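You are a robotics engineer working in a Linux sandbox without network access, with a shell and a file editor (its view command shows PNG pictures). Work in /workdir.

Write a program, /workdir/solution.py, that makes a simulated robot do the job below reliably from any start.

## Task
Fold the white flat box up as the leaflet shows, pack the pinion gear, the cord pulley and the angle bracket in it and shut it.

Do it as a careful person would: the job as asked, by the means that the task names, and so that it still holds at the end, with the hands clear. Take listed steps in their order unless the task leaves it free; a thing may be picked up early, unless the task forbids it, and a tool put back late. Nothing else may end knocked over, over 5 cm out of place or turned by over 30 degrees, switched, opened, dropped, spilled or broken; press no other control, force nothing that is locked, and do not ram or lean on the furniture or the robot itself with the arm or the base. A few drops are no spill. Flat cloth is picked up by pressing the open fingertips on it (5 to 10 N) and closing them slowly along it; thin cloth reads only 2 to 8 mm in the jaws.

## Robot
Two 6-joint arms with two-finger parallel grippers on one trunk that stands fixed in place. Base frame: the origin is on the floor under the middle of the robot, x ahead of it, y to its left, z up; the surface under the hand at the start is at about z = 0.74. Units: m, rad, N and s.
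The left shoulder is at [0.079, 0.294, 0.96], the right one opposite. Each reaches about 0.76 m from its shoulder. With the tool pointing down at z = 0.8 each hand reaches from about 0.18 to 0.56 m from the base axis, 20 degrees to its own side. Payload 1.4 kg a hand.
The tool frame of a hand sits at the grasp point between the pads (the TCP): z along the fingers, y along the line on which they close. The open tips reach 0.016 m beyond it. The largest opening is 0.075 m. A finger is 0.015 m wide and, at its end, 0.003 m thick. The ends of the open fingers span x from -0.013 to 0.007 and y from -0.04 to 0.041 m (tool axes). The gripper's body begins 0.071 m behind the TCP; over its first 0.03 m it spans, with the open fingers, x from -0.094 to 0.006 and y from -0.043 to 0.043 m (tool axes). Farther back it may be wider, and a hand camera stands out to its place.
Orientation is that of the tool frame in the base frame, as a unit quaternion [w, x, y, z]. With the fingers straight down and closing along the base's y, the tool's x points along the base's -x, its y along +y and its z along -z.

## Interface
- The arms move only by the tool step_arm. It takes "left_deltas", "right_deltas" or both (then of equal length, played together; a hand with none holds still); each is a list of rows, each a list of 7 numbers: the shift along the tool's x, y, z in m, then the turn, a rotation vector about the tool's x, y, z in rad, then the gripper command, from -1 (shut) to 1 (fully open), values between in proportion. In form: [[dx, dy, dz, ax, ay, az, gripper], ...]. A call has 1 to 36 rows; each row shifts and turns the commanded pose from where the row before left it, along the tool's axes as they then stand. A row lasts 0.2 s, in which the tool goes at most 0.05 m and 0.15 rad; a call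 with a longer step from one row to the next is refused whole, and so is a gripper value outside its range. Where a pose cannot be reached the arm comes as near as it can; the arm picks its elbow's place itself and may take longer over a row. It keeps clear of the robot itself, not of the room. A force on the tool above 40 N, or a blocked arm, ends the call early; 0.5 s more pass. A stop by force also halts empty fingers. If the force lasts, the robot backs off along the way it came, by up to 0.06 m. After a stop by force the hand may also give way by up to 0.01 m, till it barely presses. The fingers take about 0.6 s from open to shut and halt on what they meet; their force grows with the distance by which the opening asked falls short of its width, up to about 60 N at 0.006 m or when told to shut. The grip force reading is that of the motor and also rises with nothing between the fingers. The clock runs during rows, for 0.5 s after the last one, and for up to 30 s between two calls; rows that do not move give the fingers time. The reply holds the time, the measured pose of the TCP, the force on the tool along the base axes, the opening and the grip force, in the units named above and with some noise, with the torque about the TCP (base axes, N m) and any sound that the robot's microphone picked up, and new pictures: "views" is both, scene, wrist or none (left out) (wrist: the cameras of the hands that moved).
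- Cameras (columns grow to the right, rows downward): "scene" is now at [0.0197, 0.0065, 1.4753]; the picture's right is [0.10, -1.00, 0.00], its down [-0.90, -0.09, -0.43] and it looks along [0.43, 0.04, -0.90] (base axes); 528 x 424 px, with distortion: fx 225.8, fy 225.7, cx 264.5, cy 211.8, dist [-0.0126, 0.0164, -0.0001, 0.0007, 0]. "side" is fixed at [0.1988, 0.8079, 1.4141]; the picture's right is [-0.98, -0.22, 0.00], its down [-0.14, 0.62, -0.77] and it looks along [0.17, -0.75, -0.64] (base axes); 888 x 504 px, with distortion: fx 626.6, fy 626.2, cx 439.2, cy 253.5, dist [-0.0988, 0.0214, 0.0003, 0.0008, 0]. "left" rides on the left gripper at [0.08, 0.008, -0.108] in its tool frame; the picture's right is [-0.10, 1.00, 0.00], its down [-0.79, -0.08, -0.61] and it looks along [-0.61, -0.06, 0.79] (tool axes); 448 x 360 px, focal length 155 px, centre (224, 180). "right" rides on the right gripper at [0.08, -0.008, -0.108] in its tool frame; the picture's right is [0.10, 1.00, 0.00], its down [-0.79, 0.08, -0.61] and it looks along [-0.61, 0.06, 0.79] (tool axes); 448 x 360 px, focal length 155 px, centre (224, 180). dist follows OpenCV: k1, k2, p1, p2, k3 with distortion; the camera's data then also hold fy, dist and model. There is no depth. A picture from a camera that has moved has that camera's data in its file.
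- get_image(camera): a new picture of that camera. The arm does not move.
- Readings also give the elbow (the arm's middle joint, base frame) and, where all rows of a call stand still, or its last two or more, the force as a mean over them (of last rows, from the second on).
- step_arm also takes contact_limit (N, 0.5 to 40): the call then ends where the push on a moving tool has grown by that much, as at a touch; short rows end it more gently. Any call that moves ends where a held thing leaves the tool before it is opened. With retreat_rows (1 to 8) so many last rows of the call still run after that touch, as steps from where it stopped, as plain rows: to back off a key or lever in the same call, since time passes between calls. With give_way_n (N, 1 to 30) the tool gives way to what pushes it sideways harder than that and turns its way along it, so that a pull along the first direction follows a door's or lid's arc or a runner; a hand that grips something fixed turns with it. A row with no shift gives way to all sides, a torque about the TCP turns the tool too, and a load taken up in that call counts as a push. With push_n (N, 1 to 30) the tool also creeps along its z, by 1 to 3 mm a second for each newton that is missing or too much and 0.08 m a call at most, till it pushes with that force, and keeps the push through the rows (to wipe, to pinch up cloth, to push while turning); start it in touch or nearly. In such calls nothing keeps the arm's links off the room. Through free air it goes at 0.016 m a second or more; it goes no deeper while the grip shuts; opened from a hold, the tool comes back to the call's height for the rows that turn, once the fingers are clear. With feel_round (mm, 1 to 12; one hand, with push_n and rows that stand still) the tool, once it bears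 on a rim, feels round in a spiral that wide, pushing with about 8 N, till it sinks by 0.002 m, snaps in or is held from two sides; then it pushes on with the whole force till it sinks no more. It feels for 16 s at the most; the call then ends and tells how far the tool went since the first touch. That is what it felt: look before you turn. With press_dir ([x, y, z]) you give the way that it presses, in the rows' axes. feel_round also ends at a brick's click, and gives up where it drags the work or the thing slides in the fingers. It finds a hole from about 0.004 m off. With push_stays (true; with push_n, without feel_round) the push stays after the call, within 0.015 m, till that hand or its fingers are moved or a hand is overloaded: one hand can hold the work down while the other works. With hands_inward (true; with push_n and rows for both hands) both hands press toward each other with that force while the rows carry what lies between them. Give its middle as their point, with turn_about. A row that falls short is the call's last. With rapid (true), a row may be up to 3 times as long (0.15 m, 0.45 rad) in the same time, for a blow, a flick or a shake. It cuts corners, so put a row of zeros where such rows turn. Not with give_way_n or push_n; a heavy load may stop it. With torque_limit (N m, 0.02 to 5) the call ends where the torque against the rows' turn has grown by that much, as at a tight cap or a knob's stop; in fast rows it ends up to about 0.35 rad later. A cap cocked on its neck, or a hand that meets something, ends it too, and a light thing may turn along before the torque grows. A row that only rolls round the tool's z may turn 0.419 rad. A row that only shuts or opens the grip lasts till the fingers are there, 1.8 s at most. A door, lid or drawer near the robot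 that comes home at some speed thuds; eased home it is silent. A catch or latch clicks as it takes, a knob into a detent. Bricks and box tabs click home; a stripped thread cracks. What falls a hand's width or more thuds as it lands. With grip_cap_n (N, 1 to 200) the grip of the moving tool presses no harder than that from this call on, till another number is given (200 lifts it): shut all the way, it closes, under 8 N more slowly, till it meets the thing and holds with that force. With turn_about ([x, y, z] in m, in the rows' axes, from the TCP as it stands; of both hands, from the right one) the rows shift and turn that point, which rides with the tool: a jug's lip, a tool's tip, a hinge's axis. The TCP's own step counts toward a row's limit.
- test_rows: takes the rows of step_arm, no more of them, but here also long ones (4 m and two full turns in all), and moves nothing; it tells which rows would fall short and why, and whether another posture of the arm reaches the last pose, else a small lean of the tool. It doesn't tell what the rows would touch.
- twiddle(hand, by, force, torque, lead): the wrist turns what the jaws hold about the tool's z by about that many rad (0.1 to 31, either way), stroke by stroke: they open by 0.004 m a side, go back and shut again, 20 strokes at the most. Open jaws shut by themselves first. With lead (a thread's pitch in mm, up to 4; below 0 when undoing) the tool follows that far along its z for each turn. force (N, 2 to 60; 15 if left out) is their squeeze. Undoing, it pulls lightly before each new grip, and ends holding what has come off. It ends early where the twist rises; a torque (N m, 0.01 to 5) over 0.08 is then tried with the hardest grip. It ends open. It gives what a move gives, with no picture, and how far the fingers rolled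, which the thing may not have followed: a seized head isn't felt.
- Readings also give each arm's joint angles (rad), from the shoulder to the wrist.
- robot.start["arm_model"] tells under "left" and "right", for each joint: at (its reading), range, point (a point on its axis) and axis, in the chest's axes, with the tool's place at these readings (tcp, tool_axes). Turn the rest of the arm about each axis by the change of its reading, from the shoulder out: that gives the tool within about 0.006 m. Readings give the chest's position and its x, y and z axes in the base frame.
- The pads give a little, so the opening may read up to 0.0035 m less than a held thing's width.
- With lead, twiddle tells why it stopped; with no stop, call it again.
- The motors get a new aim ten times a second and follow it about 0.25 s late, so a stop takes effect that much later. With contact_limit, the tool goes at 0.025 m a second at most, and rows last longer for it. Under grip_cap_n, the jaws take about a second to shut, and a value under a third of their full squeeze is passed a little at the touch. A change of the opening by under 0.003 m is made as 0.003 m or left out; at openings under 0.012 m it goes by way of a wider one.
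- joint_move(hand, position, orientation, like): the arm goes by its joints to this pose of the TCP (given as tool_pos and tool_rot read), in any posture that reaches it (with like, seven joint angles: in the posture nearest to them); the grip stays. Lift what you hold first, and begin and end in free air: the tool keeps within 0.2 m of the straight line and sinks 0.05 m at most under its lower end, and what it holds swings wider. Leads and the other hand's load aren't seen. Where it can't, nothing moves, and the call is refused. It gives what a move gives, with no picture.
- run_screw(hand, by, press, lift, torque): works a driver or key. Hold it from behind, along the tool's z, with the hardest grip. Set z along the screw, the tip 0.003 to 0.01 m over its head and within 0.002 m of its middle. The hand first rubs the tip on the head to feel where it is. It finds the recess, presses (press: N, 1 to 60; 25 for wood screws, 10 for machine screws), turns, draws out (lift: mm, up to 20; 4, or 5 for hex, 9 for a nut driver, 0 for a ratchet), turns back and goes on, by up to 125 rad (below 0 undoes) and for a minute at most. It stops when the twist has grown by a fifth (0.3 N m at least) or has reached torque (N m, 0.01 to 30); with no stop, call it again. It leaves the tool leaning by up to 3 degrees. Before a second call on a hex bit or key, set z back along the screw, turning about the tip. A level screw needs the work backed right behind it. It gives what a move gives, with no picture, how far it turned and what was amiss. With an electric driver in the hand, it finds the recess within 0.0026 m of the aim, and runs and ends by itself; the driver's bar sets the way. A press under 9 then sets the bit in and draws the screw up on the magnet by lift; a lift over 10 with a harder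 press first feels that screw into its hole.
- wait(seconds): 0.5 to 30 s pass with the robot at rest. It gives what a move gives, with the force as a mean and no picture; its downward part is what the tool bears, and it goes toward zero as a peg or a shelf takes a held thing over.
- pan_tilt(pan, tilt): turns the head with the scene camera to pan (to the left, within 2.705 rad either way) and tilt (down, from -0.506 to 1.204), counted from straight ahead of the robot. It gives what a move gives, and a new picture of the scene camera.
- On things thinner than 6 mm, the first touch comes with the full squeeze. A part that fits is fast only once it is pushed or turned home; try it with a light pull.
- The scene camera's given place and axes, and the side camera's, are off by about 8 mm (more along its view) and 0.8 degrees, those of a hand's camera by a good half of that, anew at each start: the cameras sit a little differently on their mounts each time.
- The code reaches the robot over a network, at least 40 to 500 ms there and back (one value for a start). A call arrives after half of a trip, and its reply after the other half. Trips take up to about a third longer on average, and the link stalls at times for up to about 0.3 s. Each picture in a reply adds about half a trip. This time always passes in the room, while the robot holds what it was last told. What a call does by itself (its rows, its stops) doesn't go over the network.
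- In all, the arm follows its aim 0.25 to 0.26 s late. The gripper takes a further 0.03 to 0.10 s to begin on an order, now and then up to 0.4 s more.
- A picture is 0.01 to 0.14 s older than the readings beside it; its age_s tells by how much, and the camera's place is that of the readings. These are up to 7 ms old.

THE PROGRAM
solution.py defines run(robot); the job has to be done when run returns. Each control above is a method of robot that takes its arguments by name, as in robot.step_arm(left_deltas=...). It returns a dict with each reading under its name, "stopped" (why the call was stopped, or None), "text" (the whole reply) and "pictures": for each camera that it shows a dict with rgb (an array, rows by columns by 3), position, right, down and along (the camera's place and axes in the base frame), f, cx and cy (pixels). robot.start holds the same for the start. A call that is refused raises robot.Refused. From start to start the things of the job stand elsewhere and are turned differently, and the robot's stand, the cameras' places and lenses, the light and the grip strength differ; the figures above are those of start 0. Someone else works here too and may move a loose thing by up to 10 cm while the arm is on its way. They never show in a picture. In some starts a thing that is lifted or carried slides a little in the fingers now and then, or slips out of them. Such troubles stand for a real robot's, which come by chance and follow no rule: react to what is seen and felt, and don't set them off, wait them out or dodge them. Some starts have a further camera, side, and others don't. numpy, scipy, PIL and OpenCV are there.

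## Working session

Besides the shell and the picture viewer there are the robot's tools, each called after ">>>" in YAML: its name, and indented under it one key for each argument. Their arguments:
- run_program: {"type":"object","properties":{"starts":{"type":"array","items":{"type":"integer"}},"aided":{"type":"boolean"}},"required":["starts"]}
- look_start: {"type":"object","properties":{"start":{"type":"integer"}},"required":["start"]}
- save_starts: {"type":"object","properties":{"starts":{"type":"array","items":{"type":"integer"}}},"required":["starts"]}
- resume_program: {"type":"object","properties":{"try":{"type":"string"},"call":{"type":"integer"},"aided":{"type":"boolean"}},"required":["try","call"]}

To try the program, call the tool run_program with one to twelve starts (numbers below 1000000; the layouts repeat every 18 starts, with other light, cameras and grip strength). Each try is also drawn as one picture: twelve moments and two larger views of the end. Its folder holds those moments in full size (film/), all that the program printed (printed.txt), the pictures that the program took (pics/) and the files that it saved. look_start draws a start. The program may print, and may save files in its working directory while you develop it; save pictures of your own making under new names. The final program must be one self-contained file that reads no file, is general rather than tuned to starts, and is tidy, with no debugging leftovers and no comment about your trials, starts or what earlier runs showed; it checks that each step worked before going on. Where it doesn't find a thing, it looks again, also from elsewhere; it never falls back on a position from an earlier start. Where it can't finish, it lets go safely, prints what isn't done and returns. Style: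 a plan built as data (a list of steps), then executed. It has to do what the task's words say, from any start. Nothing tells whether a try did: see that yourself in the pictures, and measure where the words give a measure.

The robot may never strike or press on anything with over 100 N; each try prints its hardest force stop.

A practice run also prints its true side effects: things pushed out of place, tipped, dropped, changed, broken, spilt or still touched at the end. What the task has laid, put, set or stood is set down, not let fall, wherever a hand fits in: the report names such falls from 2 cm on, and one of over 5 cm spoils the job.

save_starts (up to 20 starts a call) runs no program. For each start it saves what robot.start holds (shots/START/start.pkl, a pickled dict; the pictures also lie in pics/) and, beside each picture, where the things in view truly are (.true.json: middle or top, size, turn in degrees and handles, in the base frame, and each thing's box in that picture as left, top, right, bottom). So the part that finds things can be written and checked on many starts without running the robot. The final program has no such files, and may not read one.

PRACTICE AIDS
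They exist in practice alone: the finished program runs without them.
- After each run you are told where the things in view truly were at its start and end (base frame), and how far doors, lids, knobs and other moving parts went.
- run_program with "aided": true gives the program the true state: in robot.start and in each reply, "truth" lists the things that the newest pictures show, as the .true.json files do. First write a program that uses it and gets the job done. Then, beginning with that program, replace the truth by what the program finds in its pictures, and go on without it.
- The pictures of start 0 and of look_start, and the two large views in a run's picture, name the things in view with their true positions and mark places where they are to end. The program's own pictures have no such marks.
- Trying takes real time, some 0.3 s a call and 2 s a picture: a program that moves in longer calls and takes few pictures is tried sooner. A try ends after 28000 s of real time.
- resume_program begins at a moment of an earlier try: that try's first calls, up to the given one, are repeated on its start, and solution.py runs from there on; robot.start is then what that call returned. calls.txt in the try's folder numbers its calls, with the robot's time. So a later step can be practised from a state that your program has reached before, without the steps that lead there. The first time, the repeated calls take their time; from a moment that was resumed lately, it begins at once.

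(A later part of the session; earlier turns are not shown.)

View /workdir/tmp/a.png

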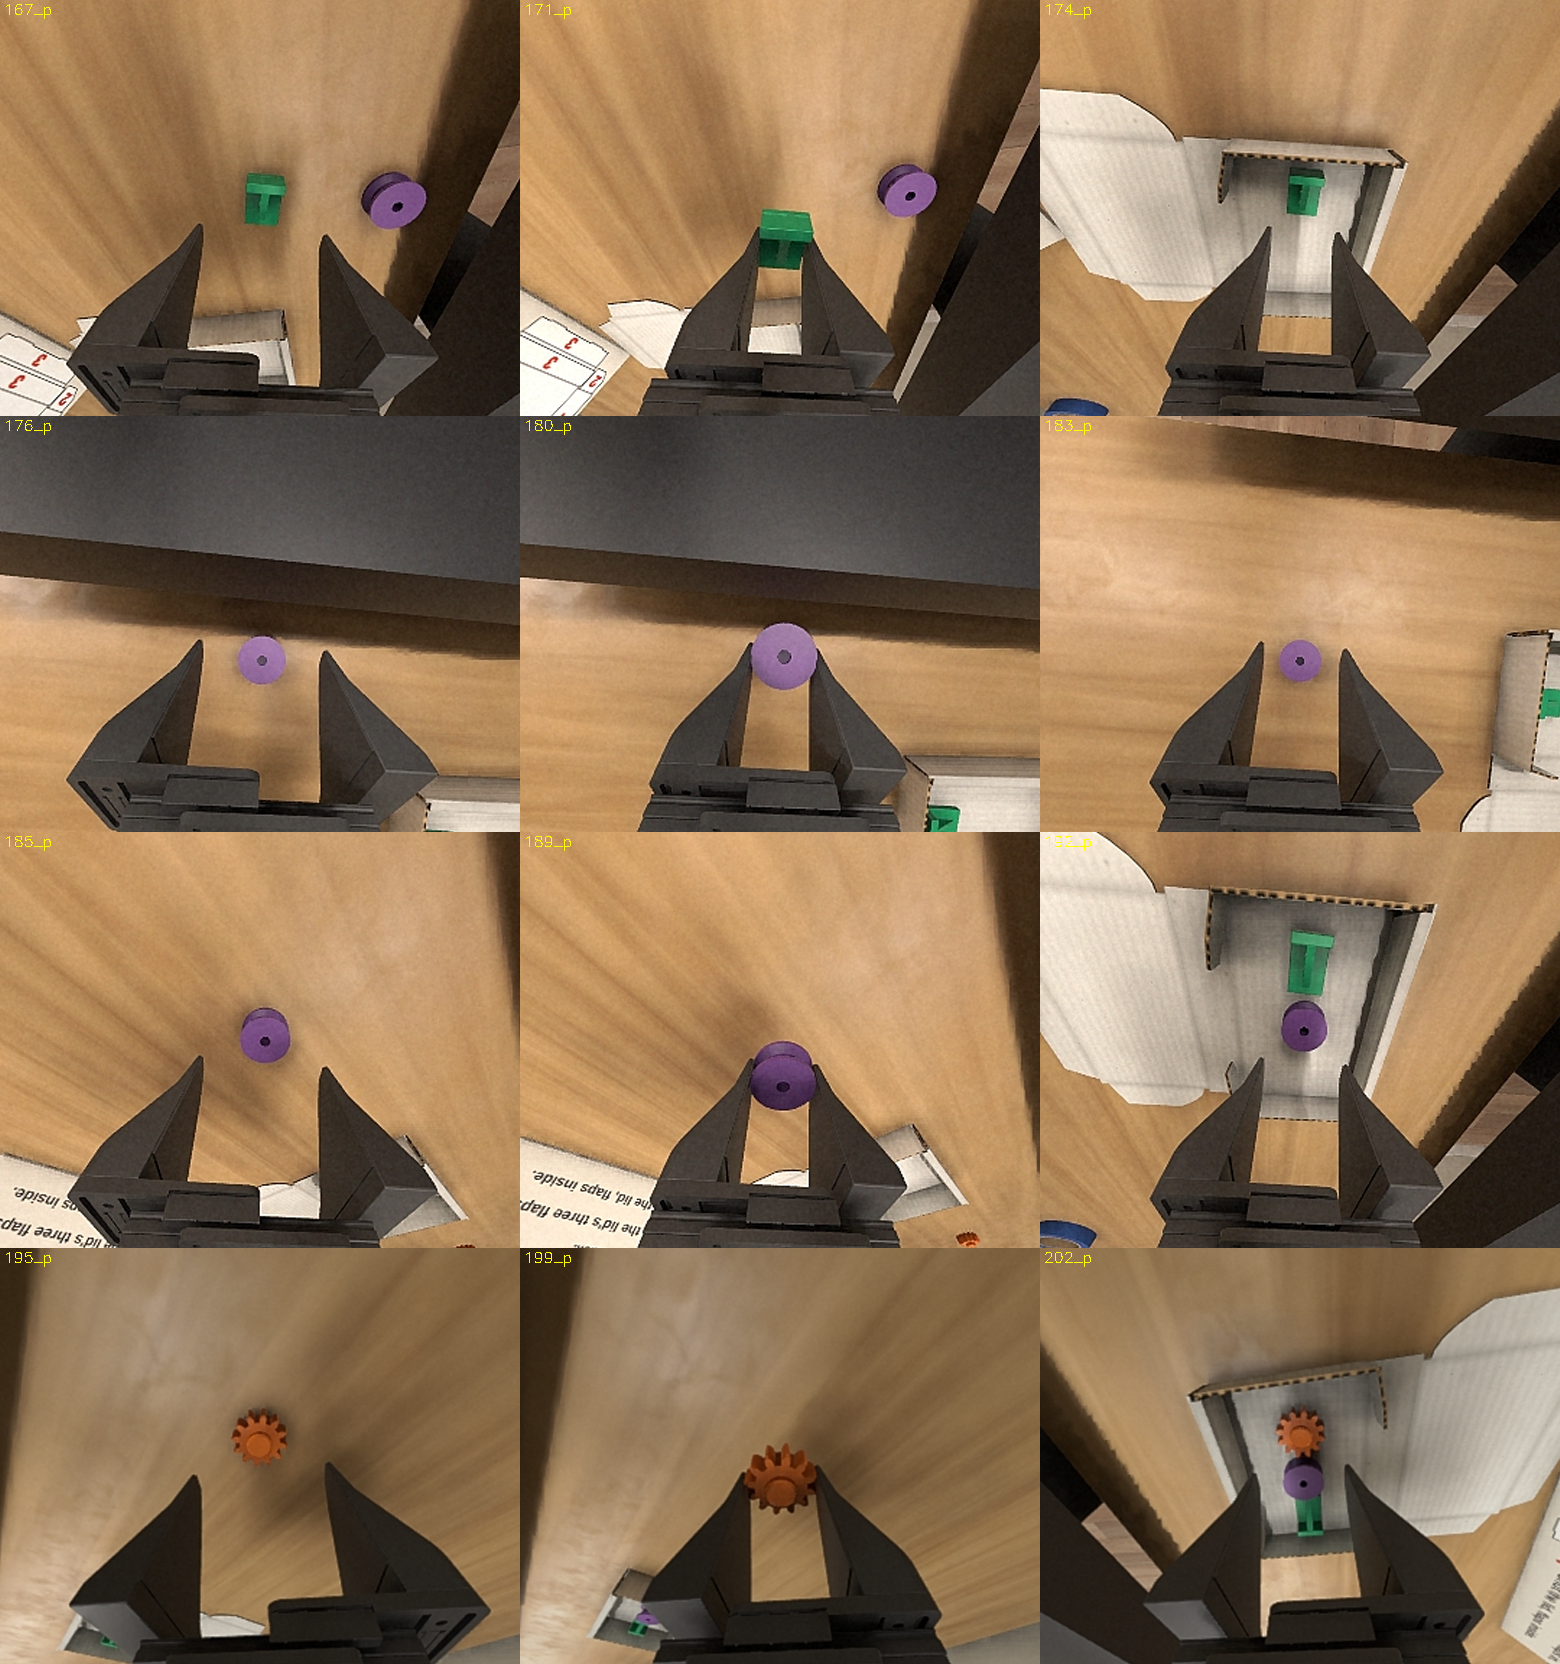

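```bash
cd /workdir && ls && ls dev tmp | head -120 && cat mk.sh && wc -l dev/*.py tmp/e4_ok.py
```

```text
dev
mk.sh
pics
runs
shots
solution.py
start0
tmp
dev:
arm.py
base.py
core.py
flat.py
model.py
mot.py
ov.py
sheet.py
skills.py
vis.py

tmp:
a.png
b.png
cal.pkl
cal1.py
cal2.py
cal3.py
e1.py
e2.py
e3.py
e4.py
e4_ok.py
fake.py
fk
geo.py
keep.py
lf.py
med.npy
o1.txt
o2.txt
reach.py
s1.png
s1.py
s2.png
s2.py
s3.py
s4.py
s4lib.py
s5.py
srch.py
t.py
cat dev/base.py dev/vis.py dev/flat.py dev/core.py dev/model.py dev/skills.py "$@" > solution.py
  145 dev/arm.py
   48 dev/base.py
  164 dev/core.py
   45 dev/flat.py
   22 dev/model.py
   52 dev/mot.py
   20 dev/ov.py
   16 dev/sheet.py
  262 dev/skills.py
   20 dev/vis.py
   63 tmp/e4_ok.py
  857 total
```

```bash
cd /workdir && cat dev/base.py dev/vis.py dev/flat.py
```

```text
import numpy as np, cv2, pickle, time, os
from scipy.spatial.transform import Rotation as Rot
np.set_printoptions(precision=4,suppress=True,linewidth=200)
import math
def rv(v):
    x,y,z=map(float,v); t=math.sqrt(x*x+y*y+z*z)
    if t<1e-12: return np.eye(3)
    x,y,z,c,n=x/t,y/t,z/t,math.cos(t),math.sin(t); k=1-c
    return np.array([[c+x*x*k,x*y*k-z*n,x*z*k+y*n],[x*y*k+z*n,c+y*y*k,y*z*k-x*n],[x*z*k-y*n,y*z*k+x*n,c+z*z*k]])
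def cross(a,b):
    a,b=np.asarray(a).T,np.asarray(b).T
    return np.array([a[1]*b[2]-a[2]*b[1],a[2]*b[0]-a[0]*b[2],a[0]*b[1]-a[1]*b[0]]).T
def logR(R):
    w=np.array([R[2,1]-R[1,2],R[0,2]-R[2,0],R[1,0]-R[0,1]])/2; n=math.sqrt(w@w); c=(R[0,0]+R[1,1]+R[2,2]-1)/2
    return Rot.from_matrix(R).as_rotvec() if c<-.9 else w*(math.atan2(n,c)/n if n>1e-9 else 1)
def q2R(q): return Rot.from_quat([q[1],q[2],q[3],q[0]]).as_matrix()
def R2q(R):
    q=Rot.from_matrix(R).as_quat(); return [q[3],q[0],q[1],q[2]]
def Rz(d): return rv([0,0,np.radians(d)])
def Rx(d): return rv([np.radians(d),0,0])
def Ry(d): return rv([0,np.radians(d),0])
DOWN=np.diag([-1.,1,-1])
IDX=[0,1,3,4,5,6]
class Kin:
    def __init__(s,m,chest=(0,0,.96)):
        s.at=np.array(m['at'])[IDX]; s.rng=np.array(m['range'])[IDX]
        s.pt=np.array(m['point'])[IDX]+chest; s.ax=np.array(m['axis'])[IDX]; s.ax/=np.linalg.norm(s.ax,axis=1)[:,None]
        s.tcp=np.array(m['tcp'])+chest; s.R=Rot.from_matrix(np.array(m['tool_axes']).T).as_matrix()
    def fk(s,q,full=False):
        R=np.eye(3); t=np.zeros(3); P=[];A=[]
        for i in range(6):
            P.append(R@s.pt[i]+t); A.append(R@s.ax[i])
            Ri=rv(s.ax[i]*(q[i]-s.at[i])); t=t+R@(s.pt[i]-Ri@s.pt[i]); R=R@Ri
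        p=R@s.tcp+t; Rt=R@s.R
        if full: return p,Rt,np.array(P),np.array(A)
        return p,Rt
    def jac(s,q):
        p,R,P,A=s.fk(q,True); return np.vstack([cross(A,p-P).T,A.T])
    def ik(s,p,R,q0=None,lim=True):
        q=np.array(s.at if q0 is None else q0,float)
        for it in range(80):
            pp,RR,P,A=s.fk(q,True); e=np.r_[p-pp,.2*logR(R@RR.T)]
            if np.linalg.norm(e)<1e-5: break
            J=np.vstack([cross(A,pp-P).T,.2*A.T])
            dq=np.linalg.solve(J.T@J+1e-5*np.eye(6),J.T@e); dq*=min(1,.4/np.abs(dq).max())
            q=q+dq
            if lim: q=np.clip(q,s.rng[:,0],s.rng[:,1])
        return q,np.linalg.norm(e)
def proj(c,P):
    P=np.atleast_2d(P)-c['position']; x=P@c['right']; y=P@c['down']; z=P@c['along']; x=x/z; y=y/z
    if 'dist' in c:
        k1,k2,p1,p2,k3=c['dist']; r2=x*x+y*y; d=1+k1*r2+k2*r2*r2+k3*r2**3
        x,y=x*d+2*p1*x*y+p2*(r2+2*x*x),y*d+p1*(r2+2*y*y)+2*p2*x*y
    return np.c_[c['f']*x+c['cx'],c.get('fy',c['f'])*y+c['cy']]
def rect(c,O,U,V,ur,vr,res):
    us=np.arange(ur[0],ur[1],res); vs=np.arange(vr[0],vr[1],res)
    P=O+us[None,:,None]*U+vs[:,None,None]*V
    m=proj(c,P.reshape(-1,3)).reshape(len(vs),len(us),2).astype(np.float32)-.5
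    return cv2.remap(np.ascontiguousarray(c['rgb'][...,::-1]),m[...,0],m[...,1],cv2.INTER_CUBIC)
def grid(im,ur,vr,res,step=.01):
    ov=im.copy()
    for u in np.arange(np.ceil(ur[0]/step),ur[1]/step):
        x=int(round((u*step-ur[0])/res)); cv2.line(ov,(x,0),(x,im.shape[0]),(0,0,255) if u==0 else (255,200,0),1)
        if u%2==0: cv2.putText(im,str(int(round(u*step*1000))),(x+1,12),0,.4,(0,255,255),1);cv2.putText(ov,str(int(round(u*step*1000))),(x+1,12),0,.4,(0,255,255),1)
    for v in np.arange(np.ceil(vr[0]/step),vr[1]/step):
        y=int(round((v*step-vr[0])/res)); cv2.line(ov,(0,y),(im.shape[1],y),(0,0,255) if v==0 else (255,200,0),1)
        if v%2==0: cv2.putText(im,str(int(round(v*step*1000))),(1,y-1),0,.4,(0,255,255),1);cv2.putText(ov,str(int(round(v*step*1000))),(1,y-1),0,.4,(0,255,255),1)
    return cv2.addWeighted(im,.7,ov,.3,0)
HALF=np.array([(0,244.5),(66,244.5),(78,216),(83,216),(83,208),(111,197.5),(111,139),(104.5,125.5),(95,113.5),(83,107),(83,100),(87,100),(90,105),(112,105),(121.5,86),(121.5,59.5),(124,59.5),(124,-59.5),(121.5,-59.5),(121.5,-86),(112,-105),(90,-105),(87,-100),(83.5,-100),(83.5,-106.5),(81,-140),(65,-140),(64,-143),(31,-143),(30,-140),(0,-140)])*1e-3
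OUT=np.vstack([HALF[:-1],(HALF*[-1,1])[::-1][:-1]])
def samples(poly,step=.004,sign=1):
    P=[];N=[]
    for a,b in zip(poly,np.roll(poly,-1,0)):
        L=np.linalg.norm(b-a)
        if L<.009: continue
        t=(b-a)/L; k=max(1,int((L-.004)/step))
        for s in (np.arange(k)+.5)/k: P.append(a+t*(.002+s*(L-.004))); N.append(sign*np.array([-t[1],t[0]]))
    return np.array(P),np.array(N)
SP,SN=samples(OUT)
def cam_T(c): return np.array(c['position'],float),Rot.from_matrix(np.c_[c['right'],c['down'],c['along']]).as_matrix()
def with_T(c,p,R): return dict(c,position=p,right=R[:,0],down=R[:,1],along=R[:,2])
def fit_cam(c,box,ranges=(25,16,10,6,4,3,3),ztop=.743):
    """camera pose from the flat blank at box=(x,y,yaw)"""
    Rb=Rz(box[2]); P=np.c_[SP,np.zeros(len(SP))]@Rb.T+[box[0],box[1],ztop]; N=np.c_[SN,np.zeros(len(SN))]@Rb.T
    T=np.cross(N,[0,0,1.]); g=cv2.GaussianBlur(c['rgb'][...,2].astype(np.float32),(0,0),.6); h,w=g.shape
    p,R=cam_T(c); p0,R0=p,R; mid=P.mean(0)
    for rg in ranges:
        cc=with_T(c,p,R); x=proj(cc,P); t=proj(cc,P+1e-3*T)-x; t/=np.linalg.norm(t,axis=1)[:,None]; n=np.c_[-t[:,1],t[:,0]]; n*=np.sign(((proj(cc,P+1e-3*N)-x)*n).sum(1))[:,None]
        s=np.arange(-rg-2,rg+2.01,.5); X=(x[:,None]+s[None,:,None]*n[:,None]-.5).astype(np.float32)
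        I=cv2.remap(g,X[...,0],X[...,1],cv2.INTER_LINEAR,borderValue=np.nan)
        D=(I[:,:-2]-I[:,2:])[:,3:-3]; out=I[:,8:]; inn=I[:,:-8]; white=np.nanpercentile(I[:,:4],70)
        D=np.nan_to_num(D*(inn>.65*white)*(out>.22*white)*(out<.8*inn)); k=np.clip(D.argmax(1),1,D.shape[1]-2); i=np.arange(len(k))
        a,b,d=D[i,k-1],D[i,k],D[i,k+1]; ok=(b>.06*white)&(a>0)&(d>0)&(b>=a)&(b>=d)&((P-p)@R[:,2]>.03)
        off=s[4:-4][k]+.25*(a-d)/np.minimum(a-2*b+d,-1e-6); tg=x+off[:,None]*n
        if ok.sum()<20: return None
        def res(v): return ((proj(with_T(c,p+v[:3],rv(v[3:])@R),P[ok])-tg[ok])*n[ok]).sum(1)
        for it in range(4):
            r=res(np.zeros(6)); J=np.array([(res(np.eye(6)[j]*1e-5)-r)/1e-5 for j in range(6)]).T
            W=1/(1+(r/max(.5,rg/5))**2); Pr=np.diag([1/.01**2]*3+[1/.06**2]*3)*(rg/3)**2*.3
            A=J.T@(W[:,None]*J)+Pr; v=-np.linalg.solve(A,J.T@(W*r)+Pr@np.r_[p-p0,logR(R@R0.T)]); p=p+v[:3]; R=rv(v[3:])@R
    return dict(p=p,R=R,rms=np.sqrt((W*r*r).sum()/W.sum()),n=int((abs(r)<1).sum()),P=P[ok][abs(r)<1.2],tg=tg[ok][abs(r)<1.2],nrm=n[ok][abs(r)<1.2],A=A)
def find_tip(rgb,guess):
    x0,y0=int(guess[0])-16,int(guess[1])-14
    g=cv2.resize(rgb[y0:y0+36,x0:x0+32].max(2).astype(np.float32),None,fx=4,fy=4,interpolation=cv2.INTER_CUBIC)
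    dark=np.percentile(g[-24:],15); bg=np.median(g[:16])
    for it in range(2):
        m=(g<(dark+bg)/2).astype(np.uint8); n,lab=cv2.connectedComponents(m); row=lab[-1][lab[-1]>0]
        if not len(row) or bg<dark+30: return None
        m=lab==np.bincount(row).argmax(); ys,xs=np.nonzero(m); top=ys.min()
        if top<12: return None
        x=xs[ys<top+8].mean(); bg=np.median(g[top-12:top-6,max(0,int(x)-8):int(x)+8])
    if np.ptp(xs[ys<top+8])>28: return None
    return np.array([x0+(x+.5)/4,y0+top/4])
```

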